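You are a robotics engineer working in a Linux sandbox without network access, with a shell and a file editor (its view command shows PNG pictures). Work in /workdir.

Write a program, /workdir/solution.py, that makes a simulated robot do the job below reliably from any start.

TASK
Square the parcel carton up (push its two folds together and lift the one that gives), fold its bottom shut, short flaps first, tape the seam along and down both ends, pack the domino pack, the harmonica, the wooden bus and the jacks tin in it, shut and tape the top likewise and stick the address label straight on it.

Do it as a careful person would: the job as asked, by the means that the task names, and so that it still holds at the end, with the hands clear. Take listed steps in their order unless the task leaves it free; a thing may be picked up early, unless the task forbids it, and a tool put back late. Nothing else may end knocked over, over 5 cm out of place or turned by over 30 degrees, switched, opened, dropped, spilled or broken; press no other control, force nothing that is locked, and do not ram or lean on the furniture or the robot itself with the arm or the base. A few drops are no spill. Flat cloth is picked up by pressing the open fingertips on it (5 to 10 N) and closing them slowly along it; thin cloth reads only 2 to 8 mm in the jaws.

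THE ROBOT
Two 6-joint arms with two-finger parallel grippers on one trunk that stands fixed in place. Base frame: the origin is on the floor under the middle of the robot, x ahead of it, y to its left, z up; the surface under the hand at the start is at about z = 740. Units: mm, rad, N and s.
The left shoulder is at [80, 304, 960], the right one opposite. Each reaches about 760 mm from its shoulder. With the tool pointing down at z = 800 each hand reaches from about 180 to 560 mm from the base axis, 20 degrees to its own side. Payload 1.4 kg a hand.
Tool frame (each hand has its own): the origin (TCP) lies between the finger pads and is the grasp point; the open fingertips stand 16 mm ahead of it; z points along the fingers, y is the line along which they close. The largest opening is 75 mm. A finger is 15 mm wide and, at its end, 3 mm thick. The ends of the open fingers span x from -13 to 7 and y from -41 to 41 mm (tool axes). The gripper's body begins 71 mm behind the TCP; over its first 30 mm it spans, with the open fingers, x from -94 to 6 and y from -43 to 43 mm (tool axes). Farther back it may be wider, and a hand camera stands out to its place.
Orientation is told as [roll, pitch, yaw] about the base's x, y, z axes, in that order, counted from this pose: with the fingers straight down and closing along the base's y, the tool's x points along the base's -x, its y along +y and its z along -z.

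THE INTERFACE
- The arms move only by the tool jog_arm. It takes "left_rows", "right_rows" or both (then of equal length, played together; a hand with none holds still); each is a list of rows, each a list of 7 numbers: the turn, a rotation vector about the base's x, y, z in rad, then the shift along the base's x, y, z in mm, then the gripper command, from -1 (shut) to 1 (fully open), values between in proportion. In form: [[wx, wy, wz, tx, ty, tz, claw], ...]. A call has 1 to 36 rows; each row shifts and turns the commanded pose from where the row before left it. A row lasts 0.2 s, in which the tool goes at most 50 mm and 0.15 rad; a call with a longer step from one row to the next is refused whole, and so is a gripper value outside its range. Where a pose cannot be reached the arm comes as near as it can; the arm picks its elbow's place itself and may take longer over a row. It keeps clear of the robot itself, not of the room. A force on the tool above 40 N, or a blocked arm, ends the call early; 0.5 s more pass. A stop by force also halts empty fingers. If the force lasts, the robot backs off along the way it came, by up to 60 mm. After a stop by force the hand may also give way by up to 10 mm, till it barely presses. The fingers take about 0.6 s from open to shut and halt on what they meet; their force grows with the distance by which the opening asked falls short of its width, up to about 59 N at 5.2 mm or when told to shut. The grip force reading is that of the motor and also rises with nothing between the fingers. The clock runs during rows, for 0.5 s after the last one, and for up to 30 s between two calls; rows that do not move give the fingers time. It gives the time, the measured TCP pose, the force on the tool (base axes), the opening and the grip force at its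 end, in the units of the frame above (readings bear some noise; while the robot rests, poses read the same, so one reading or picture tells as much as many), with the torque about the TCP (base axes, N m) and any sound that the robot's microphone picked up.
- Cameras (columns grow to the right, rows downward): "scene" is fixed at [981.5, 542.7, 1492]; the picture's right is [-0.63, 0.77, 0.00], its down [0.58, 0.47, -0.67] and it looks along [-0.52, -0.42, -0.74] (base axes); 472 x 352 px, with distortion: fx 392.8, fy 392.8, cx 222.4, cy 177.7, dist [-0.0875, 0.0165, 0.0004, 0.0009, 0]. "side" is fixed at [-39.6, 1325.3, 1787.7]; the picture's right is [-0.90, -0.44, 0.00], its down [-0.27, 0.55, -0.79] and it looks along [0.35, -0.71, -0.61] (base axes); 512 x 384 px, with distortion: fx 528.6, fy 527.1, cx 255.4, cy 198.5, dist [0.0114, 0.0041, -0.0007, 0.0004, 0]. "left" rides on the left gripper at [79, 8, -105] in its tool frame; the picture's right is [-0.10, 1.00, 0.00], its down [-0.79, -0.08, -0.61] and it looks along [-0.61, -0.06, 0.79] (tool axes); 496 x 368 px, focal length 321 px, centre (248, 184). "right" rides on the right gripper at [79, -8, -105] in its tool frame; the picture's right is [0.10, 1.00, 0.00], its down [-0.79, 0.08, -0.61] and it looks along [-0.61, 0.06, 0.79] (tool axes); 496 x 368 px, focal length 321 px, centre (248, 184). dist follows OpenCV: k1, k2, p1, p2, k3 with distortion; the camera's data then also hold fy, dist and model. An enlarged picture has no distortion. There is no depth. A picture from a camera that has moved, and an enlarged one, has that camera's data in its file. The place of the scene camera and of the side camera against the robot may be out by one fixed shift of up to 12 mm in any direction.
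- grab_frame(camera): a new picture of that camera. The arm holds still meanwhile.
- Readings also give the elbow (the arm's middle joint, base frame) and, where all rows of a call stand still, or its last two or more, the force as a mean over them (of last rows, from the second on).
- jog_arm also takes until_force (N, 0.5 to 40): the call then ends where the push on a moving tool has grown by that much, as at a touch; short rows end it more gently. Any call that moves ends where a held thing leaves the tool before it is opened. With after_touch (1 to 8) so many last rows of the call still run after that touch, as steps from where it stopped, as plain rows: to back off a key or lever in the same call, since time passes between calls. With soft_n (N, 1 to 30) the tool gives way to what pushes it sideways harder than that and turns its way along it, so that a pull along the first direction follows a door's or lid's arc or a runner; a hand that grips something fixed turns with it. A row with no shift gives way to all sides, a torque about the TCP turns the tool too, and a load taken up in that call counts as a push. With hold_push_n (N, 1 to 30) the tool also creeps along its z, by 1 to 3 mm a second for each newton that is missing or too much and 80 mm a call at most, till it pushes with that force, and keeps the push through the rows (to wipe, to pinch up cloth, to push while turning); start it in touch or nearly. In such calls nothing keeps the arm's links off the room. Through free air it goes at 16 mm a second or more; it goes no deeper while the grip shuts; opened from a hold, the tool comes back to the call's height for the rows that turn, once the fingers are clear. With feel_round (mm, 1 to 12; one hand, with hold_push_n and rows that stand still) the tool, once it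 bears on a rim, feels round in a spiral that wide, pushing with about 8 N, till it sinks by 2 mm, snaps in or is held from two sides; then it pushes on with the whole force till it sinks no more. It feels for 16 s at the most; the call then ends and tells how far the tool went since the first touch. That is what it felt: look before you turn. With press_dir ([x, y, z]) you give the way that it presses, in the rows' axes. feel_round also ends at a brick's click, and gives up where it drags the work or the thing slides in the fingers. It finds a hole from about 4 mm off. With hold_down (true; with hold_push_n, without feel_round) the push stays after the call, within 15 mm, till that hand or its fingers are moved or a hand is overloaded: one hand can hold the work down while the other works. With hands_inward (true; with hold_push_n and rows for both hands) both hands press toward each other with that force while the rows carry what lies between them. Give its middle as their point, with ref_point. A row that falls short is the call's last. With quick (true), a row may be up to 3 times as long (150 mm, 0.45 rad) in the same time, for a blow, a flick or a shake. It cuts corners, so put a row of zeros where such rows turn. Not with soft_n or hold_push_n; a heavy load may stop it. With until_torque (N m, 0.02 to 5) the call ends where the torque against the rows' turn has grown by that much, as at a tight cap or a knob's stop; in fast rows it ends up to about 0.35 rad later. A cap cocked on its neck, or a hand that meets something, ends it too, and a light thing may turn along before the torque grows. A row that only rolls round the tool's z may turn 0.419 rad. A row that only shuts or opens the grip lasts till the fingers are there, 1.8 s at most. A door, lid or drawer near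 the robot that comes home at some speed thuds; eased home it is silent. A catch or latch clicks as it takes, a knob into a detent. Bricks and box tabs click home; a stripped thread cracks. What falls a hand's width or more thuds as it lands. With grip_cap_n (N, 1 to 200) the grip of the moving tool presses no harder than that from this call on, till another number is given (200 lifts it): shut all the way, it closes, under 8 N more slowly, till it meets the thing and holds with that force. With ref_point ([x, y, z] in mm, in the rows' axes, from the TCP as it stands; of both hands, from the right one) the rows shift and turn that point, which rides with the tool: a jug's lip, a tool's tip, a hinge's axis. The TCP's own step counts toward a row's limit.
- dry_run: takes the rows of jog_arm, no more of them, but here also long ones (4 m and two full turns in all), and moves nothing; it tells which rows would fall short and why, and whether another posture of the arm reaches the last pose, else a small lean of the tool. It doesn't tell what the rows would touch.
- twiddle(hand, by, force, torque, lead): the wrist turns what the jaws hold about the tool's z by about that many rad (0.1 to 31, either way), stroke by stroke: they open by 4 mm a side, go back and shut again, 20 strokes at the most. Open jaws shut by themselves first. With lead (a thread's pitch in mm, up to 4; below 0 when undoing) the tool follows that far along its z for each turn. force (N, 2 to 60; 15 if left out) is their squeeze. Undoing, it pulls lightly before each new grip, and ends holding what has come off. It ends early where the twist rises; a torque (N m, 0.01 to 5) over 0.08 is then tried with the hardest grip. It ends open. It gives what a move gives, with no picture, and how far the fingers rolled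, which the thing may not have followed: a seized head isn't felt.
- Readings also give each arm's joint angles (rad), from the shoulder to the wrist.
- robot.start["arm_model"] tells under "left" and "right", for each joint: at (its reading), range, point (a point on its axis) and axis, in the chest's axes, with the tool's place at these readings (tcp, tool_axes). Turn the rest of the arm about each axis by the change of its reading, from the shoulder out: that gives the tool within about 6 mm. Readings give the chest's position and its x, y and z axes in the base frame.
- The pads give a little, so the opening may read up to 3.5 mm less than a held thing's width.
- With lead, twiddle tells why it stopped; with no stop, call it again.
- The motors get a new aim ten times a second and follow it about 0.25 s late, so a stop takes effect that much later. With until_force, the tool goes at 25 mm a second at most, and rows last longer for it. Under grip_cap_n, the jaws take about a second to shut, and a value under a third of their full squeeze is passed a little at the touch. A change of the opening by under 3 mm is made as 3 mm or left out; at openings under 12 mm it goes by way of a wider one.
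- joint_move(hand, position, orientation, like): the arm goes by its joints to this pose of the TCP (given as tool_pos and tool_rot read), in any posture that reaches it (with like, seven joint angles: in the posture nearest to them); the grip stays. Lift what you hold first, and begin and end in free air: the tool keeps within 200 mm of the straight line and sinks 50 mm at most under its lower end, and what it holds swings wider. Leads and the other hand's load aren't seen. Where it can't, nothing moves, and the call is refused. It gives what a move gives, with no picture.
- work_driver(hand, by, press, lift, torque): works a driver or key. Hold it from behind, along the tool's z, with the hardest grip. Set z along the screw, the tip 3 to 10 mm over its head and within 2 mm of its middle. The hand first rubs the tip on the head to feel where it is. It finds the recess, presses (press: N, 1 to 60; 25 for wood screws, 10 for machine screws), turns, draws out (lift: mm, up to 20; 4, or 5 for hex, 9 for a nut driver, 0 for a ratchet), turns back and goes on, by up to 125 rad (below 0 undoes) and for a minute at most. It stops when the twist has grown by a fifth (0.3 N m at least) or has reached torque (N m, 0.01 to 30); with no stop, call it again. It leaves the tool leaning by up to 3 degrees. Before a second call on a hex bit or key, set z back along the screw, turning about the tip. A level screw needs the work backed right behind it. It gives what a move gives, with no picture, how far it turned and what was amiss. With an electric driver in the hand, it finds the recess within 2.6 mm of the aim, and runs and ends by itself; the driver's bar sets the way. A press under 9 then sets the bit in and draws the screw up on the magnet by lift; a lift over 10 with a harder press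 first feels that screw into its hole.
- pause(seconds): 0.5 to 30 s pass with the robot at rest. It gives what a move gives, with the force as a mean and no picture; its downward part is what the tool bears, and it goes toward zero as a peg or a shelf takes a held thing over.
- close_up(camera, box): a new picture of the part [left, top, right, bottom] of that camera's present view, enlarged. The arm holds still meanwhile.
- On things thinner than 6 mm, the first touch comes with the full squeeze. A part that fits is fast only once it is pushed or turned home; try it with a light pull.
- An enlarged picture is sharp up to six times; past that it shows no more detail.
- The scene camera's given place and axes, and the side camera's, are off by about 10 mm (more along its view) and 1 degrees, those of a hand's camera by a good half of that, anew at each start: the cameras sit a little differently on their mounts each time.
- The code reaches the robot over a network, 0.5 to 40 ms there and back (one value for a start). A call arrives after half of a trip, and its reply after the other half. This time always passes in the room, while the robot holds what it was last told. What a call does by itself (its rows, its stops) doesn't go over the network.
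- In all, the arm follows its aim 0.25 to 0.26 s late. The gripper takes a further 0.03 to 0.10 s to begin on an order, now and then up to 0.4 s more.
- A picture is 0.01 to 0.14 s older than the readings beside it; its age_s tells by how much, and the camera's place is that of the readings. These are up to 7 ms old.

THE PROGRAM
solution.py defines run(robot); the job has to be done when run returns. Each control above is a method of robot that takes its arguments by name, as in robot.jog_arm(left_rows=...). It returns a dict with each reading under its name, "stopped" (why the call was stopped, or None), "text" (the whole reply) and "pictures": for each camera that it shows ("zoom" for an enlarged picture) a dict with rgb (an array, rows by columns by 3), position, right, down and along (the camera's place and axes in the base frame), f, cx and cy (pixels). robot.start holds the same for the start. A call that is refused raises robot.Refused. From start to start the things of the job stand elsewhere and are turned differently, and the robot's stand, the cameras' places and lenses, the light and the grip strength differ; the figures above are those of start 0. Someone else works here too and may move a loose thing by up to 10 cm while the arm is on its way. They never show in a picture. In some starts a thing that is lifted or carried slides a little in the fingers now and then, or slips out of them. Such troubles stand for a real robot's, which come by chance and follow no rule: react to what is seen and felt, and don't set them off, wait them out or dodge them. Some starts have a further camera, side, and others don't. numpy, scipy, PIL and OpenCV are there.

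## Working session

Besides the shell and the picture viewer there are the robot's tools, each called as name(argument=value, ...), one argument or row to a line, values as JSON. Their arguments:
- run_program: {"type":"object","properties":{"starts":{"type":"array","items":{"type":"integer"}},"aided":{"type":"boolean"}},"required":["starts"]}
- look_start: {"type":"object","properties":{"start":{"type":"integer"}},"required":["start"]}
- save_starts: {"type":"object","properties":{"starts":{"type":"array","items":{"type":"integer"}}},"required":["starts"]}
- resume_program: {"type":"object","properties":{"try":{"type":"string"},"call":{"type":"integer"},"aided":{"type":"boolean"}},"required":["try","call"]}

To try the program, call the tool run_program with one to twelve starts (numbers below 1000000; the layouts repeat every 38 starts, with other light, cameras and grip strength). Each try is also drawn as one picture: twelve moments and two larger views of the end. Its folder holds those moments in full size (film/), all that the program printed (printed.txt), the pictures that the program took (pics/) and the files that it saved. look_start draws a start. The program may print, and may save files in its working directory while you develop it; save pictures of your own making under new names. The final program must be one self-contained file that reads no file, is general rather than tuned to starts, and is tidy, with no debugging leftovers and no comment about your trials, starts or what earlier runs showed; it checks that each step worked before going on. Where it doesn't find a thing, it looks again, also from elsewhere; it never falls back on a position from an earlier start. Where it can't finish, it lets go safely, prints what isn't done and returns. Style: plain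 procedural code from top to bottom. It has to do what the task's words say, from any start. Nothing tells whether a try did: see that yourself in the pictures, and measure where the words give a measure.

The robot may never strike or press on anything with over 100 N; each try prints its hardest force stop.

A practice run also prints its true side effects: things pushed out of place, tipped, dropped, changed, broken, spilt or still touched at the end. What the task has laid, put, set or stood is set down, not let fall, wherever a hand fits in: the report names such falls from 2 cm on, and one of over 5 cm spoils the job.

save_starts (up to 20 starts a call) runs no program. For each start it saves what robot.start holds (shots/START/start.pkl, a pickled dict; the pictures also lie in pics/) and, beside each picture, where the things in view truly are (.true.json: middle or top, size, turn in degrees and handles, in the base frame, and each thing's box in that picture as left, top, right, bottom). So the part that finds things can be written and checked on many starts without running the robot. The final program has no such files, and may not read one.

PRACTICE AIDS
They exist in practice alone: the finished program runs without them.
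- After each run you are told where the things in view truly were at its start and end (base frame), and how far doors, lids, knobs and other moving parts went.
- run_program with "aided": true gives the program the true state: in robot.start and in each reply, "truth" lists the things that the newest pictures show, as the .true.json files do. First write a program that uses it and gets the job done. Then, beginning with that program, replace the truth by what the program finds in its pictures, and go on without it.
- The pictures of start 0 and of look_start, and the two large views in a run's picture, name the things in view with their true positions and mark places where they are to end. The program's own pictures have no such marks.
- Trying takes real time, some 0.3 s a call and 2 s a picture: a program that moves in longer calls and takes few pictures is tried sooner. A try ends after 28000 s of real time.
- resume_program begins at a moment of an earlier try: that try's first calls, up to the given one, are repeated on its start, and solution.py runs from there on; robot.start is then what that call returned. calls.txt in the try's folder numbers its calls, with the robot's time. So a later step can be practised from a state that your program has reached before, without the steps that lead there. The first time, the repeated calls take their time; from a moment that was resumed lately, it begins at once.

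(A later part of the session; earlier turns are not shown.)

```bash
cd /workdir && cat dev/st1.py
```

```text
from lib import *
FT=A(0,-37.5,16)
def square(b,top=124):
    c=A(b.truth['parcel carton']['centre']);x=c[0];yA=c[1]+110;yB=c[1]-110;yC=yB-150;xe=x-45.5-76
    RL=rv(Y*-0.65)@rv(Z*-np.pi/2)@R0
    RR=rv(X*0.7)@Rrpy([0,-0.45,0])
    af=lambda t,R:(A(t)-R@FT,R)
    ft=lambda:b.pose('right')[0]+b.pose('right')[1]@FT
    tl=A(xe-12,yA-120,749);t2=A(xe+35,yC-8,749)
    b.path(left=[at_tip(tl+130*Z,RL)+(-1,),at_tip(tl+20*Z,RL)],right=[af(t2+150*Z,RR)+(1,),af(t2+20*Z,RR)],quiet=True)
    pl=touch(b,'left',[0,0,-40],quiet=True);pr=touch(b,'right',[0,0,-40],quiet=True)
    b.path(left=[(pl+[0,0,6],RL),(pl+[20,0,6],RL)],v=8,quiet=True)
    b.by('left',[0,0,-5],v=3,quiet=True);pl=b.pose('left')[0]
    b.go('left',*push_pose('left',pl,RL,[3,0,-15]),quiet=True)
    b.go('right',pr+[0,22,1.5],RR,v=5,quiet=True)
    t0=ft();r0=147;W=[]
    for th in list(range(10,top,10))+[top]:
        a=np.radians(th);r=r0-min(th,40)*.3-5*np.clip((th-70)/20,0,1)
        F=A(0,np.cos(a),-np.sin(a))*1.5*(th<85)+A(0,np.sin(a),np.cos(a))*1
        R=rv(X*(.7+0.3*min(1,th/20)))@Rrpy([0,-0.45+0.6*np.clip((th-80)/20,0,1),0])
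        W.append(push_pose('right',*af(t0+[0,r0-r*np.cos(a),r*np.sin(a)],R),F,FT))
    b.path(right=W,v=12,quiet=True);b.call('pause',seconds=8);print('max',ang(b))
    b.path(right=W[-2:5:-1],v=12,quiet=True)
    b.by('right',[0,-50,10],v=15,quiet=True)
    t=tip(b,'left')
    b.path(left=[at_tip(t+[-5,0,15],RL),at_tip(t+[-45,0,50],RL),at_tip(t+[-45,0,220],RL)],quiet=True)
def flipR(h,p,lean=.8,roll=.8):
    s=1 if h=='left' else -1
    return rv(Y*p)@rv(X*-s*lean)@rv(Z*s*roll)@R0
S={'left':1,'right':-1}
EDGE=A(6,0,16)
def both(c,az,p,d,F=0,lean=.93,dv=0*Z):
    """both hands' poses, flat sides on walls d from c; az turns the pair about z"""
    W={};Q=rv(Z*az)
    for h,s in S.items():
        R=Q@flipR(h,p,lean,np.pi/2);u=Q@Y
        W[h]=push_pose(h,c+s*(u*d-dv)-R@EDGE,R,-s*u*F,EDGE)
    return W
def seq(b,L,g=None,**k): return b.path(**{h:[w[h]+(() if g is None else (g,)) for w in L] for h in S},**k)
def edge(b,h): p,R=b.pose(h);return p+R@EDGE
L0=np.c_[Y,Z,X]
def corners(th,closed=0):
    e=A(-np.cos(th),np.sin(th),0)
    return A([s*78.5*e+t*111.75*X+k*Z for s in(-1,1) for t in(-1,1) for k in((-121.5,121.5) if not closed else (-49,121.5))])
def flip_pose(xy,phi,al,th,gam,sg,depth=22,off=0,lead=0,lift=0):
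    """tool pose on the back bottom flap; returns pose, carton centre and axes"""
    Rc=rv(Z*al)@rv(Y*phi)@L0
    g=76.75*A(-np.cos(th),np.sin(th),0)+A(off,0,-121.5+depth)
    z=749+lift-(corners(th)@Rc.T)[:,2].min()+(Rc@g)[2]
    p=A(xy[0],xy[1],z);Rl=rv(Z*al)@rv(Y*(phi+lead))@L0
    return (p,Rl@frame(A(np.sin(gam),0,np.cos(gam)),y=sg*Y)),p-Rc@g,Rc
def fl_pose(xy,phi,al,th,tilt,gam=.7,free=56,lift=0,g0=None,pts=None):
    """crease at xy, carton tilted by phi, flap held at the slope tilt; TCP free mm from the crease"""
    Rc=rv(Z*al)@rv(Y*phi)@L0;Rl=rv(Z*al)@rv(Y*tilt)@L0
    g=76.75*A(-np.cos(th),np.sin(th),0)+A(0,0,-45.5)
    z=749+lift-(corners(th)@Rc.T)[:,2].min()+(Rc@g)[2]
    k=A(xy[0],xy[1],z)
    return k-Rl[:,2]*free-Rl[:,0]*10,Rl@frame(A(np.sin(gam),0,np.cos(gam)),y=-Y)
def panels(c,R,th,ang={},end='bottom'):
    """obstacle boxes of the carton; ang: fold angles (deg) of the flaps at `end`"""
    u,v,w=R.T;e=-u*np.cos(th)+v*np.sin(th);n=u*np.sin(th)+v*np.cos(th);O={};H={}
    for nm,p,o,d,L in(('front',c-76.75*e,-v,45.5,220),('back',c+76.75*e,v,45.5,220),('left',c+111.75*u,n,41,150),('right',c-111.75*u,-n,41,150)):
        t=np.cross(w,o);O['w'+nm[0]]=(p,np.c_[o,t,w],A(1.75,L/2,d))
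        for s,tag in((-1,'bottom'),(1,'top')):
            a=np.radians(ang.get(nm,0) if tag==end else 0);f=s*w*np.cos(a)-o*np.sin(a);m=o*np.cos(a)+s*w*np.sin(a)
            O[tag[0]+nm[0]]=(p+s*w*d+f*38,np.c_[m,t,f],A(1.75,L/2-3,38))
            if tag==end: H[nm]=(p+s*w*d,o,s*w)
    return O,H
def arc(H,a,r=52,gap=4,along=0):
    k,o,up=H;a=np.radians(a)
    return k+(up*np.cos(a)-o*np.sin(a))*r+(o*np.cos(a)+up*np.sin(a))*gap+np.cross(up,o)*along
def toolR(az,tilt,roll=0):
    """fingers tilted from the vertical toward azimuth az; roll about them"""
    return rv(Z*az)@Rrpy([0,-tilt,0])@rv(Z*roll)
def reach(h,t,az,tilt,roll=0,m=.12):
    while tilt<1.5 and ik(h,*at_tip(t,toolR(az,tilt,roll)))[1]<m: tilt+=.04
    return at_tip(t,toolR(az,tilt,roll))
def flip1(b,to=(420,0)):
    c,R,th=cfit(b);u,v,w=R.T;al=np.arctan2(w[1],w[0])
    k=cpoints(c,R,th)['back bottom flap']
    p1,R1=fl_pose(k,0,al,th,.6,free=52)
    p0=p1.copy();p0[2]=k[2]+6;p0=p0-w*6
    b.path(right=[(p0-w*45-u*40+Z*60,R1,.5),(p0-w*35-u*20,R1),(p0,R1)],quiet=True)
    b.path(right=[(p0+Z*5,R1,0),(p0+Z*15,R1,-.5),(p0+Z*35,R1,-1),(p0+Z*60,R1),(p0+Z*90-w*10,R1)],wait=1,quiet=True);cfit(b)
    b.path(right=roll_path(to,-.25,th,.7,0),v=25,w=.1,wait=1);cfit(b)
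    b.grip('right',.2,quiet=True);p,R=b.cmd['right'];b.go('right',*ease('right',p-R[:,2]*55,R),quiet=True);cfit(b)
FE=A(-5,0,16)
def fold_pose(h,H,a,r=52,gap=0,along=0,p=.3):
    k,o,up=H;s=S[h];az=np.arctan2(s*o[1],s*o[0])-np.pi/2
    R=rv((o*np.cos(np.radians(a))+up*np.sin(np.radians(a)))*-s*p*max(0,1-a/60))@rv(Z*az)@flipR(h,0,np.interp(a,[0,45,90],[1.0,.85,.68]),-np.pi/2)
    return arc(H,a,r,gap+1.75,along)-R@FE,R
def fold_short(b,top=115):
    c,R,th=cfit(b);O,H=panels(c,R,np.pi/2);H={h:max((H['left'],H['right']),key=lambda k:S[h]*k[1][1]) for h in S}
    P=lambda a,**k:{h:fold_pose(h,H[h],a,**k) for h in S}
    E=lambda W:{h:ease(h,*W[h]) for h in W}
    seq(b,[E(P(0,gap=45,r=90)),P(0,gap=25)],g=.3,quiet=True)
    for a in(15,40,65,90,top):
        seq(b,[P(a-12),P(a)],v=10,quiet=a not in(40,top));cfit(b)
    b.call('pause',seconds=6)
    seq(b,[P(a) for a in(100,80,60,40)],v=12,quiet=True)
    seq(b,[E(P(0,gap=20,r=95))],quiet=True);cfit(b)
def ease(h,p,R,m=.1,at=TIP):
    """the same fingertip place, with the fingers pitched outward as far as the reach needs"""
    t=p+R@at;d=unit((t-BASE[h])*[1,1,0]);n=np.cross(d,Z)
    for a in np.arange(0,1.2,.03):
        Ra=rv(n*a)@R
        if ik(h,t-Ra@at,Ra)[1]>=m: return t-Ra@at,Ra
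    return p,R
def roll_path(c,al,th,gam,off):
    """hand poses that stand the carton up about its near edge, ending with its middle at c"""
    d=A(np.cos(al),np.sin(al));n=A(-d[1],d[0]);E=A(c)-77*d-n*(77*np.cos(th)+off)
    return [fl_pose(E+d*(155*np.sin(ph)-167*np.cos(ph)),ph,al,th,min(ph+.15,1.57),gam,free=60,lift=l) for ph,l in((.75,15),(.95,12),(1.15,2),(1.3,-1),(1.45,-3),(1.57,-5))]
def ends(c,azu,th,z,p=-.45,inn=0):
    """both hands on the short flaps of a standing tube"""
    u=A(np.cos(azu),np.sin(azu),0);R=rv(Z*(azu+th-np.pi))@Rrpy([0,p,0])
    return {h:(A(c[0],c[1],z)+s*u*(111.75-inn),R) for h,s in S.items()}
def true_up(b,to=(420,0),back=92):
    c,R,th=cfit(b);az=np.arctan2(R[1,0],R[0,0]);E=lambda W:{h:ease(h,*W[h]) for h in W};r=np.radians
    seq(b,[E(ends(c,az,th,1025,-.55)),ends(c,az,th,972,-.55)],g=.2,quiet=True)
    seq(b,[ends(c,az,th,972,-.55)],g=-1,wait=5,quiet=True)
    seq(b,[ends(to,r(78-(t-90)*.3),r(t),974,-.55) for t in np.linspace(90,132,4)],v=15,w=.08,quiet=True);b.call('pause',seconds=8);cfit(b)
    seq(b,[ends(to,r(90-(t-90)*.55),r(t),973,-.55) for t in np.linspace(130,back,4)],v=15,w=.08,quiet=True);cfit(b)
    seq(b,[ends(to,r(90),r(back),973,-.55)],g=.2,wait=5,quiet=True)
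    seq(b,[E(ends(to,r(90),r(back),1025,-.55))],quiet=True)
def on_back(c,az,z,gam=.7):
    """right hand on the long flap that is at the back when the long way has azimuth az=pi/2"""
    u=A(np.cos(az),np.sin(az),0);v=np.cross(u,Z)
    return A(c[0],c[1],z)+76.75*v,frame(u*np.sin(gam)-Z*np.cos(gam),y=-v)
def turn(b,to=(420,-65),az1=.12):
    c,R,th=cfit(b);az=np.arctan2(R[1,0],R[0,0]);z=c[2]+45.5+60
    p,Rt=on_back(c,az,z)
    b.path(left=[([300,330,1000],R0),(None,None)],right=[ease('right',p-Rt[:,2]*60+Z*15,Rt)+(.1,),(p,Rt)],quiet=True);b.grip('right',-1,wait=4,quiet=True)
    b.path(right=[on_back(c[:2]*(1-f)+A(to)*f,az*(1-f)+az1*f,z+1) for f in np.linspace(0,1,6)],v=20,w=.1,quiet=True)
    b.grip('right',.1,quiet=True);p,Rt=b.cmd['right'];b.go('right',p-Rt[:,2]*60-Rt[:,1]*0,quiet=True)
def fold_long(b):
    c,R,th=cfit(b);O,H=panels(c,R,np.pi/2);H={h:max((H['front'],H['back']),key=lambda k:S[h]*k[1][1]) for h in S}
    P=lambda a,c=None,**k:{h:fold_pose(h,H[h],a if h=='left' or c is None else c,r=k.get('r',50),gap=k.get('gap',0)) for h in S}
    E=lambda W:{h:ease(h,*W[h]) for h in W}
    seq(b,[E(P(0,gap=45,r=90)),P(0,gap=25)],g=.3,quiet=True)
    seq(b,[P(a) for a in(0,15,30,45,55)],v=10);cfit(b)
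    seq(b,[P(45,a) for a in(70,85,100)],v=10);b.call('pause',seconds=5);cfit(b)
    seq(b,[P(45,70),P(45),P(70,40),P(85,40),P(100,40)],v=10);b.call('pause',seconds=5);cfit(b)
    seq(b,[P(70,40),P(40),E(P(0,gap=20,r=95))],v=15,quiet=True);cfit(b)
def hold(b,c,t,top,a=72,F=14,w=1):
    """left fingers on both long flaps, a mm from the middle along t"""
    R=toolR(np.arctan2(-t[1],-t[0])-.6,.75);P=A(c[0],c[1],top)+t*a
    b.path(left=[(P+Z*75-R@EDGE,R,w),(P-R@EDGE,R)],v=15,quiet=True)
    b.go('left',*push_pose('left',P-R@EDGE,R,[0,0,-F],EDGE),v=5,wait=2)
BETA=.5;GG=A(-48,-21,-4)
def take_gun(b):
    c,Rg=gunT(b);R=grasp_R(Rg,BETA,0);p=c+Rg@GG
    b.path(right=[(p+[0,0,170],R,.4),(p+[0,0,70],R),(p,R)],quiet=True);b.grip('right',-1,wait=5,quiet=True)
    b.by('right',[0,0,60],v=15)
def gun_at(P,t,psi):
    Rg=gun_R(t,psi);return A(P)+Rg@(GG-ROLLER),grasp_R(Rg,BETA,0)
def roller(b):
    p,R=b.pose('right');return p+R@Rrpy([0,-BETA,0]).T@(ROLLER-GG)
def jpath(h,a,c,n=8):
    qa,qc=ik(h,*a)[0],ik(h,*c)[0]
    return [fk(h,qa+(qc-qa)*i/n)[:2] for i in range(1,n+1)]
def tip_fold(h,H,a,r=50,gap=0,along=0):
    k,o,up=H;s=S[h];az=np.arctan2(s*o[1],s*o[0])-np.pi/2
    R=rv(Z*az)@rv(Y*-.3)@rv(X*-s*np.interp(a,[0,45,90],[.95,.8,.65]))@R0
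    return at_tip(arc(H,a,r,gap+4,along),R)
def fold_long(b):
    c,R,th=cfit(b);O,H=panels(c,R,np.pi/2);H={h:max((H['front'],H['back']),key=lambda k:S[h]*k[1][1]) for h in S}
    P=lambda a,c=None,**k:{h:tip_fold(h,H[h],a if h=='left' or c is None else c,**k) for h in S}
    E=lambda W:{h:ease(h,*W[h]) for h in W}
    seq(b,[E(P(0,gap=45,r=90)),P(0,gap=25)],g=-1,quiet=True)
    seq(b,[P(a) for a in(0,15,30,45,55)],v=10);cfit(b)
    seq(b,[P(45,a) for a in(70,85,102)],v=10);b.call('pause',seconds=5);cfit(b)
    seq(b,[P(45,70),P(45),P(70,40),P(85,40),P(102,40)],v=10);b.call('pause',seconds=5);cfit(b)
    seq(b,[P(70,40),P(40),E(P(0,gap=20,r=95))],v=15,quiet=True);cfit(b)
def deep_pose(h,H,a,r=52):
    k,o,up=H;s=S[h];az=np.arctan2(s*o[1],s*o[0])-np.pi/2
    R=rv(Z*az)@flipR(h,-.15,np.interp(a,[60,90,120,150],[.75,.6,.45,.25]),-np.pi/2)
    return arc(H,a,r,1.75)-R@A(np.interp(a,[60,100],[-5,6]),0,16),R
def dp(h,H,a,r=55):
    k,o,up=H;s=S[h];az=np.arctan2(s*o[1],s*o[0])-np.pi/2
    R=rv(Z*az)@rv(Y*-.35)@rv(X*-s*np.interp(a,[60,90,120,150],[.5,.4,.25,.08]))@R0
    return at_tip(arc(H,a,r,1.75+np.interp(a,[60,150],[2,3])),R)
def side_pose(h,H,a,r=58,gap=0,along=0,lean=None,p=0,roll=-np.pi/2):
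    k,o,up=H;s=S[h];az=np.arctan2(s*o[1],s*o[0])-np.pi/2
    R=rv(Z*az)@rv(Z*s*p)@flipR(h,0,lean or np.interp(a,[0,45,90],[1.25,.95,.68]),roll)
    return arc(H,a,r,gap+1.75,along)-R@FE,R
def nrm(H,a):
    k,o,up=H;a=np.radians(a);return -(o*np.cos(a)+up*np.sin(a))
def polar(H,p):
    k,o,up=H;d=p-k;return np.degrees(np.arctan2(-d@o,d@up)),np.hypot(d@o,d@up)
def resync(b,hs=('left','right')):
    for h in hs: b.sync(h)
def line_pose(h,H,a,r=56,gap=0,along=0,p=.24,lean=None):
    k,o,up=H;s=S[h];az=np.arctan2(s*o[1],s*o[0])-np.pi/2
    l=lean or np.interp(a,[0,20,45,90],[1.35,1.2,.85,.45])
    R=rv(Z*az)@rv(X*-s*l)@rv(Y*-p)@R0
    return at_tip(arc(H,a,r,gap+2.5,along),R)
def short_pose(h,H,a,r=52,gap=0,p=.3):
    k,o,up=H;s=S[h];az=np.arctan2(s*o[1],s*o[0])-np.pi/2
    R=rv(nrm(H,a)*s*p*max(0,1-a/60))@rv(Z*az)@flipR(h,0,np.interp(a,[0,45,90,120,150],[1.05,.9,.72,.6,.42]),-np.pi/2)
    e=A(np.interp(a,[55,85],[-5,6]),0,16)
    return arc(H,a,r,gap+1.75)-R@e,R,e
def sides(b,names):
    c,R,th=cfit(b);O,H=panels(c,R,np.pi/2);return c,R,{h:max([H[n] for n in names],key=lambda k:S[h]*k[1][1]) for h in S}
def fold_short(b,top=148,dbg=False):
    resync(b);c,R,H=sides(b,('left','right'))
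    def P(a,F=0,**k):
        W={}
        for h in S:
            p,R,e=short_pose(h,H[h],a,**k);W[h]=push_pose(h,p,R,nrm(H[h],a)*F,e)
        return W
    E=lambda W:{h:ease(h,*W[h]) for h in W}
    seq(b,[E(P(0,gap=45,r=90)),P(0,gap=25)],g=.3,quiet=True)
    for L in((5,15,30),(45,60),(75,90,105),(120,135),(top,)):
        seq(b,[P(a,min(a/4,5)) for a in L],v=10,quiet=not dbg)
        if dbg: print([A(polar(H[h],b.pose(h)[0]+b.pose(h)[1]@short_pose(h,H[h],L[-1])[2])) for h in S]);cfit(b,('scene',))
    b.call('pause',seconds=6);cfit(b)
    seq(b,[P(a) for a in(135,120,100,80,60)],v=12,quiet=True)
    seq(b,[E(P(10,gap=20,r=95))],quiet=True);cfit(b)
def fold_long(b,dbg=False):
    resync(b);c,R,H=sides(b,('front','back'))
    t=R[:,0]*np.sign(R[0,0])
    def P(a,F=0,d=0,**k):
        W={}
        for h in S:
            p,R=line_pose(h,H[h],a,lean=np.interp(a,[0,20,45,90],[1.35,1.2,.9,.6]),**k);W[h]=push_pose(h,p-S[h]*t*d,R,nrm(H[h],a)*F)
        return W
    seq(b,[{h:line_pose(h,H[h],0,gap=30,r=110,lean=.9) for h in S},P(0,gap=15)],g=-1,quiet=True)
    for L in(((5,4,0),(15,7,0),(30,9,0)),((45,9,0),),((60,9,15),),((75,9,35),),((90,9,45),)):
        seq(b,[P(*a,r=np.interp(a[0],[30,90],[56,48])) for a in L],v=10,quiet=not dbg)
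        if dbg: print([A(polar(H[h],tip(b,h))) for h in S]);cfit(b,('scene',))
    b.call('pause',seconds=6);cfit(b)
    seq(b,[P(70,0,45,r=48),P(45,0,45,r=48),P(20,0,45,r=70,gap=20)],v=15,quiet=True);cfit(b)
def fold_long(b,dbg=False):
    resync(b)
    for h,g in(('right','left'),('left','right')):
        c,R,H=sides(b,('front','back'))
        brace=lambda gap,r=-9:line_pose(g,H[g],0,r=r,gap=gap,lean=1.25)
        def P(a,gap=0,r=None):
            return line_pose(h,H[h],a,r=r or np.interp(a,[10,50],[46,52]),gap=gap,lean=np.interp(a,[0,20,45,90],[1.35,1.25,.9,.55]))
        if h=='right': seq(b,[{h:line_pose(h,H[h],0,gap=30,r=110,lean=.9) for h in S}],g=-1,quiet=True)
        seq(b,[{h:P(0,20),g:brace(25)},{h:P(0,3),g:brace(-3)}],g=-1,v=15,quiet=True)
        for L in((10,),(20,),(35,),(50,),(70,),(85,97)):
            b.path(**{h:[P(a,-3) for a in L]},v=10,quiet=not dbg)
            if dbg: print(A(polar(H[h],tip(b,h))));cfit(b,('scene',))
        b.call('pause',seconds=6);cfit(b)
        seq(b,[{h:P(70),g:brace(10)},{h:P(45),g:brace(25)},{h:P(10,20,60),g:brace(30,40)}],v=15,quiet=True)
    cfit(b)
def take_gun(b,s0=30):
    T=alltruth(s0)['red tape gun'];c,Rg=A(T['centre']),rv(Z*np.radians(T['yaw']));R=grasp_R(Rg,BETA,0);p=c+Rg@GG
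    resync(b,['right'])
    b.path(right=[(p+[0,0,170],R,.4),(p+[0,0,70],R),(p,R)],quiet=True);b.grip('right',-1,wait=5,quiet=True)
    b.by('right',[0,0,60],v=15)
def gunT(b,cams=('scene','side','right')):
    for cam in cams:
        b.pic(cam);T={t['name']:t for t in b.last['truth']}
        if 'red tape gun' in T:
            T=T['red tape gun'];print('  GUN',T['centre'],T['yaw'],T['tilt'],T['handles']);return
def tapeT(b):
    for t in b.last.get('truth') or []:
        if 'tape' in t['name'] and 'gun' not in t['name']: print('  TAPE',t)
def gun_pred(b):
    p,R=b.pose('right');Rg=R@Rrpy([0,-BETA,0]).T;return p-Rg@GG,Rg
class Gun:
    """roller servo: keeps an offset between wanted and commanded hand pose"""
    def __init__(s,b,t): s.b=b;s.t=t;s.dp=np.zeros(3);s.dr=np.zeros(3);s.n=np.cross(Z,t)
    def pose(s,P,psi):
        p,R=gun_at(P,s.t,psi);return p+s.dp,rv(s.dr)@R
    def learn(s):
        pc,Rc=s.b.cmd['right'];pm,Rm=s.b.pose('right');s.dp=pc-pm;s.dr=logr(Rc@Rm.T)
    def go(s,L,**k):
        W=[]
        for P,psi,F in L:
            p,R=s.pose(P,psi)
            W.append(push_pose('right',p,R,A(F),Rrpy([0,-BETA,0]).T@(ROLLER-GG)) if np.any(F) else (p,R))
        return s.b.path(right=W,**k)
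def where(b,c,t,top):
    d=roller(b)-A(c[0],c[1],top);Rg=gun_pred(b)[1]
    print('  ROLLER along %.1f side %.1f up %.1f psi %.2f roll %.2f yaw %.2f'%(d@t,d@np.cross(Z,t),d[2],np.arctan2(-Rg[:,0]@t,-Rg[2,0]),Rg[2,2],Rg[:,2]@t),'F',A(b.s['right_force']))
HANDLE=A(-93.5,-17.3,0)
def gun_true(b,cams=('right','scene','side')):
    from scipy.optimize import least_squares
    for cam in cams:
        b.pic(cam);T={t['name']:t for t in b.last['truth']}
        if 'red tape gun' in T: break
    T=T['red tape gun'];c=A(T['centre']);R1=gun_pred(b)[1]
    def f(w):
        R=rv(w)@R1;yaw=np.radians(T['yaw'])
        return np.r_[c+R@HANDLE-A(T['handles'][0]),(np.degrees(np.arccos(R[2,2]))-T['tilt'])*1.5,(R[1,0]*np.cos(yaw)-R[0,0]*np.sin(yaw))*100,w*3]
    w=least_squares(f,np.zeros(3)).x;return c,rv(w)@R1
class Gun:
    """roller servo: keeps an offset between wanted and commanded hand pose"""
    def __init__(s,b,c,t,top):
        s.b=b;s.t=t;s.dp=np.zeros(3);s.dr=np.zeros(3);s.n=np.cross(Z,t);s.o=A(c[0],c[1],top);s.Q=Rrpy([0,-BETA,0]).T;s.r=s.Q@(ROLLER-GG)
    def calib(s):
        c,Rg=gun_true(s.b);p,R=s.b.pose('right');Q=R.T@Rg;r=R.T@(c+Rg@ROLLER-p);print('  calib',r-s.r,np.degrees(logr(Q@s.Q.T)));s.Q,s.r=Q,r
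    def at(s,a,z,side=0): return s.o+s.t*a+Z*z+s.n*side
    def pose(s,P,psi):
        R=gun_R(s.t,psi)@s.Q.T;return P-R@s.r+s.dp,rv(s.dr)@R
    def learn(s):
        pc,Rc=s.b.cmd['right'];pm,Rm=s.b.pose('right');s.dp=pc-pm;s.dr=logr(Rc@Rm.T)
    def W(s,L):
        W=[]
        for a,z,psi,fa,fz in L:
            p,R=s.pose(s.at(a,z),psi)
            W.append(push_pose('right',p,R,s.t*fa+Z*fz,s.r) if fa or fz else (p,R))
        return W
    def go(s,L,**k):
        r=s.b.path(right=s.W(L),quiet=True,**k);s.where();return r
    def where(s,true=False):
        p,R=s.b.pose('right');d=p+R@s.r-s.o;Rg=R@s.Q;t=s.t
        if true: c,Rg=gun_true(s.b);d=c+Rg@ROLLER-s.o
        print('  [%d] %s along %.1f side %.1f up %.1f psi %.2f roll %.2f yaw %.2f'%(s.b.n,'TRUE  ' if true else 'ROLLER',d@t,d@s.n,d[2],np.arctan2(-Rg[:,0]@t,-Rg[2,0]),Rg[2,2],Rg[:,2]@t),'F',A(s.b.s['right_force']))
def sq_pose(h,P,t,gap=0,F=0,lean=.78,p=.24):
    """shut tip on a long wall; P on the carton's mid-plane, t toward the robot"""
    s=S[h];n=np.cross(t,Z)*1.0
    n=n*np.sign(n[1]);az=np.arctan2(n[1],n[0])-np.pi/2
    R=rv(Z*az)@rv(X*-s*lean)@rv(Y*-p)@R0
    return push_pose(h,*at_tip(P+s*n*(78.5+2+gap),R),-s*n*F)
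def tumble(b,to=(410,-60),ga=30,gz=-60,F=5,dbg=True):
    resync(b);c,R,th=cfit(b);t=-R[:,0]*np.sign(R[0,0])
    P0=c+t*ga+Z*gz;W=lambda P,**k:{h:sq_pose(h,P,t,**k) for h in S}
    A0=W(P0+Z*110,gap=40)
    b.path(**{h:[w+(-1,) for w in jpath(h,b.pose(h),A0[h])] for h in S},quiet=True)
    seq(b,[W(P0,gap=25),W(P0,gap=3)],v=25,quiet=True)
    seq(b,[W(P0,F=F)],v=4,wait=2);print([tip(b,h)-c for h in S])
    d=A(113.5+ga,47.3-gz);L=np.hypot(*d);E=A(to[0],to[1],749)+t*113.5
    for dz in(40,80,100,L+15-(P0[2]-749)):
        seq(b,[W(P0+Z*dz,F=F)],v=12,quiet=True);cfit(b,('scene',))
    arc_=lambda a,dl=0:E+(L+dl)*(Z*np.cos(a)-t*np.sin(a))
    seq(b,[W(arc_(.15,15),F=F)],v=12);cfit(b,('scene',));b.zoom('scene',E+Z*100,200,'a')
    for a in(.2,.45,.7,np.arctan2(*d)):
        seq(b,[W(arc_(a,-2),F=F)],v=12,quiet=True);cfit(b,('scene',))
    P=arc_(np.arctan2(*d),-2)
    seq(b,[W(P)],v=5,quiet=True);seq(b,[W(P,gap=25),W(P+Z*110,gap=40)],quiet=True);cfit(b)
ITEM={'domino pack':(46,28),'harmonica':(28,20),'wooden bus':(36,30),'jacks tin':(52,28)}
def jgo(b,h,p,R,g=None,**k):
    W=jpath(h,b.cmd[h],(p,R));return b.path(**{h:[w+(() if g is None else (g,)) for w in W]},**k)
def pack(b,h,name,v,lean,floor=756,s0=30):
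    resync(b,[h]);T=alltruth(s0)[name];P=A(T['centre']);w,ht=ITEM[name]
    yaw=np.radians(T['yaw']) if name!='jacks tin' else 0
    R=max([rv(Z*(yaw+k*np.pi))@R0 for k in(0,1)],key=lambda R:ik(h,P,R)[1]-.1*abs(ik(h,P,R)[0][5]))
    up=ht-14 if ht>22 else 7;off=8*(name!='jacks tin')
    t=A(P[0],P[1],749+up)-R[:,0]*off;g=min(1,(w+24)/37.5-1)
    jgo(b,h,*ease(h,*at_tip(t+Z*170,R)),g,quiet=True)
    b.path(**{h:[at_tip(t+Z*40,R),at_tip(t,R)]},v=25,quiet=True);correct(b,{h:at_tip(t,R)},quiet=True)
    b.grip(h,-1,wait=7,grip_cap_n=15)
    b.path(**{h:[at_tip(t+Z*40,R),ease(h,*at_tip(A(t[0],t[1],960),R))]},quiet=True);resync(b,[h])
    c,Rc,th=cfit(b,('scene',));az=np.arctan(Rc[1,0]/Rc[0,0]);Q=rv(Z*az)
    Rp=Q@rv(X*lean)@R0;s=np.sign(lean)
    edge=A(off,-s*w/2,16+up)
    E=A(c[0],c[1],floor+2)+Q@A(0,v,0);p=E-Rp@edge;tp=p+Rp@TIP
    hi=A(c[0],c[1],950)+Q@A(8,0,0);R1=Q@R0
    jgo(b,h,*ease(h,*at_tip(hi,R1)),quiet=True)
    mid=at_tip(A(c[0],c[1],880)+Q@A(8,0,0),R1)
    b.path(**{h:[mid]},v=25,quiet=True);correct(b,{h:mid},quiet=True);d=b.cmd[h][0]-mid[0]
    b.path(**{h:[(p-Rp[:,2]*45+d,Rp),(p+d,Rp)]},v=12,wait=1)
    b.grip(h,(w+7)/37.5-1,wait=3,quiet=True)
    b.path(**{h:[(p-Rp[:,2]*45+d,Rp),mid,ease(h,*at_tip(hi,R1))]},v=25,quiet=True)
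    cfit(b,(h,'scene'));b.pic(h,name[:3]);print('   ',name,[(t['centre'],t['yaw'],t['tilt']) for t in b.last['truth'] if t['name']==name])
def park(b,h): jgo(b,h,A(300,330*S[h],1000),Rrpy([0,-.2,0]),quiet=True)
def sides(b,names):
    c,R,th=cfit(b);O,H=panels(c,R,np.pi/2,end='top' if R[2,2]>0 else 'bottom');return c,R,{h:max([H[n] for n in names],key=lambda k:S[h]*k[1][1]) for h in S}
def turn(b,to=(420,-65),az1=.12):
    resync(b);c,R,th=cfit(b);az=(np.arctan2(R[1,0],R[0,0])+.8)%np.pi-.8;z=c[2]+45.5+60
    p,Rt=on_back(c,az,z);park(b,'left')
    jgo(b,'right',*ease('right',p-Rt[:,2]*60+Z*15,Rt),.1,quiet=True);b.go('right',p,Rt,quiet=True);b.grip('right',-1,wait=4,grip_cap_n=200)
    b.path(right=[on_back(c[:2]*(1-f)+A(to)*f,az*(1-f)+az1*f,z+1) for f in np.linspace(0,1,6)],v=20,w=.1)
    b.grip('right',.1,quiet=True);p,Rt=b.cmd['right'];b.go('right',p-Rt[:,2]*60-Rt[:,1]*0,quiet=True);cfit(b)
def heard(r): return [l[7:] for l in r['text'].split('\n') if 'heard' in l]
def tape(b,s0=30):
    resync(b);c,R,th=cfit(b);t=-R[:,0]*np.sign(R[0,0]);top=c[2]+47.3;az=np.arctan2(-t[1],-t[0])
    G=Gun(b,c,t,top)
    def L(a,side,d,F,z=0):
        R=toolR(az-d,.75);return push_pose('left',G.at(a,z,side)-R@EDGE,R,[0,0,-F],EDGE)
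    b.by('left',[0,0,G.o[2]+100-tip(b,'left')[2]],quiet=True)
    jgo(b,'left',*L(72,0,.6,0,90),1,quiet=True);cfit(b,('scene',));b.path(left=[L(72,0,.6,0)],v=15,quiet=True);b.path(left=[L(72,0,.6,16)],v=5,wait=2);cfit(b)
    T=alltruth(s0)['red tape gun'];cg,Rg=A(T['centre']),rv(Z*np.radians(T['yaw']));R=grasp_R(Rg,BETA,0);p=cg+Rg@GG
    jgo(b,'right',p+Z*150,R,.4,quiet=True);b.path(right=[(p+Z*60,R),(p,R)],quiet=True);b.grip('right',-1,wait=5,quiet=True);b.by('right',[0,0,80],v=20,quiet=True);home=(p,R)
    jgo(b,'right',*G.pose(G.at(-150,70),.6),quiet=True)
    for z,ps in((25,.45),(-42,.25),(-42,.25)):
        G.calib();G.learn();G.go([(-140,z,ps,0,0)])
    G.where(1);G.learn()
    print(heard(G.go([(-125,-42,.25,6,0)],v=4,wait=3)))
    print(heard(G.go([(-125,-20,.3,6,0),(-125,0,.38,6,0),(-121,8,.5,4,-4),(-112,11.5,.6,0,-7),(-75,11.5,.65,0,-7)],v=5)));cfit(b)
    b.path(left=[L(72,0,.6,0,5),L(72,0,.6,0,22)],v=10,quiet=True)
    b.path(left=[L(60,-50,.9,0,25)+(-1,),L(30,-56,1.2,0,25),L(-20,-56,1.4,0,25),L(-20,-56,1.4,0,0)],v=20,quiet=True)
    b.path(left=[L(-20,-56,1.4,16)],v=5,wait=1,quiet=True)
    for W in([(-30,11.5,.65,0,-7),(50,11.5,.7,0,-7),(100,11.5,.9,0,-5)],[(112,11.5,.9,1,-3),(124,5,.92,1,0),(125,-12,.92,-2,-1),(125,-30,.92,-4,-1),(125,-44,.92,-4,-1)],[(125,-44,.62,-4,-1)],[(125,-44,.7,0,0),(150,-35,.8,0,0),(140,50,.8,0,0)]):
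        print(heard(G.go(W,v=7,w=.06,wait=1)))
    p,R=b.pose('left');b.path(left=[(p+Z*10,R),(p+Z*50,R)],quiet=True);cfit(b)
    resync(b);park(b,'left');p,R=home
    b.path(right=jpath('right',(b.cmd['right'][0]+Z*40,b.cmd['right'][1]),(p+Z*150,R))+[(p+Z*25,R)],v=40,quiet=True)
    b.by('right',[0,0,-30],v=5,until_force=6,quiet=True)
    b.grip('right',.4,quiet=True);b.by('right',[0,0,150],quiet=True);gunT(b)
```

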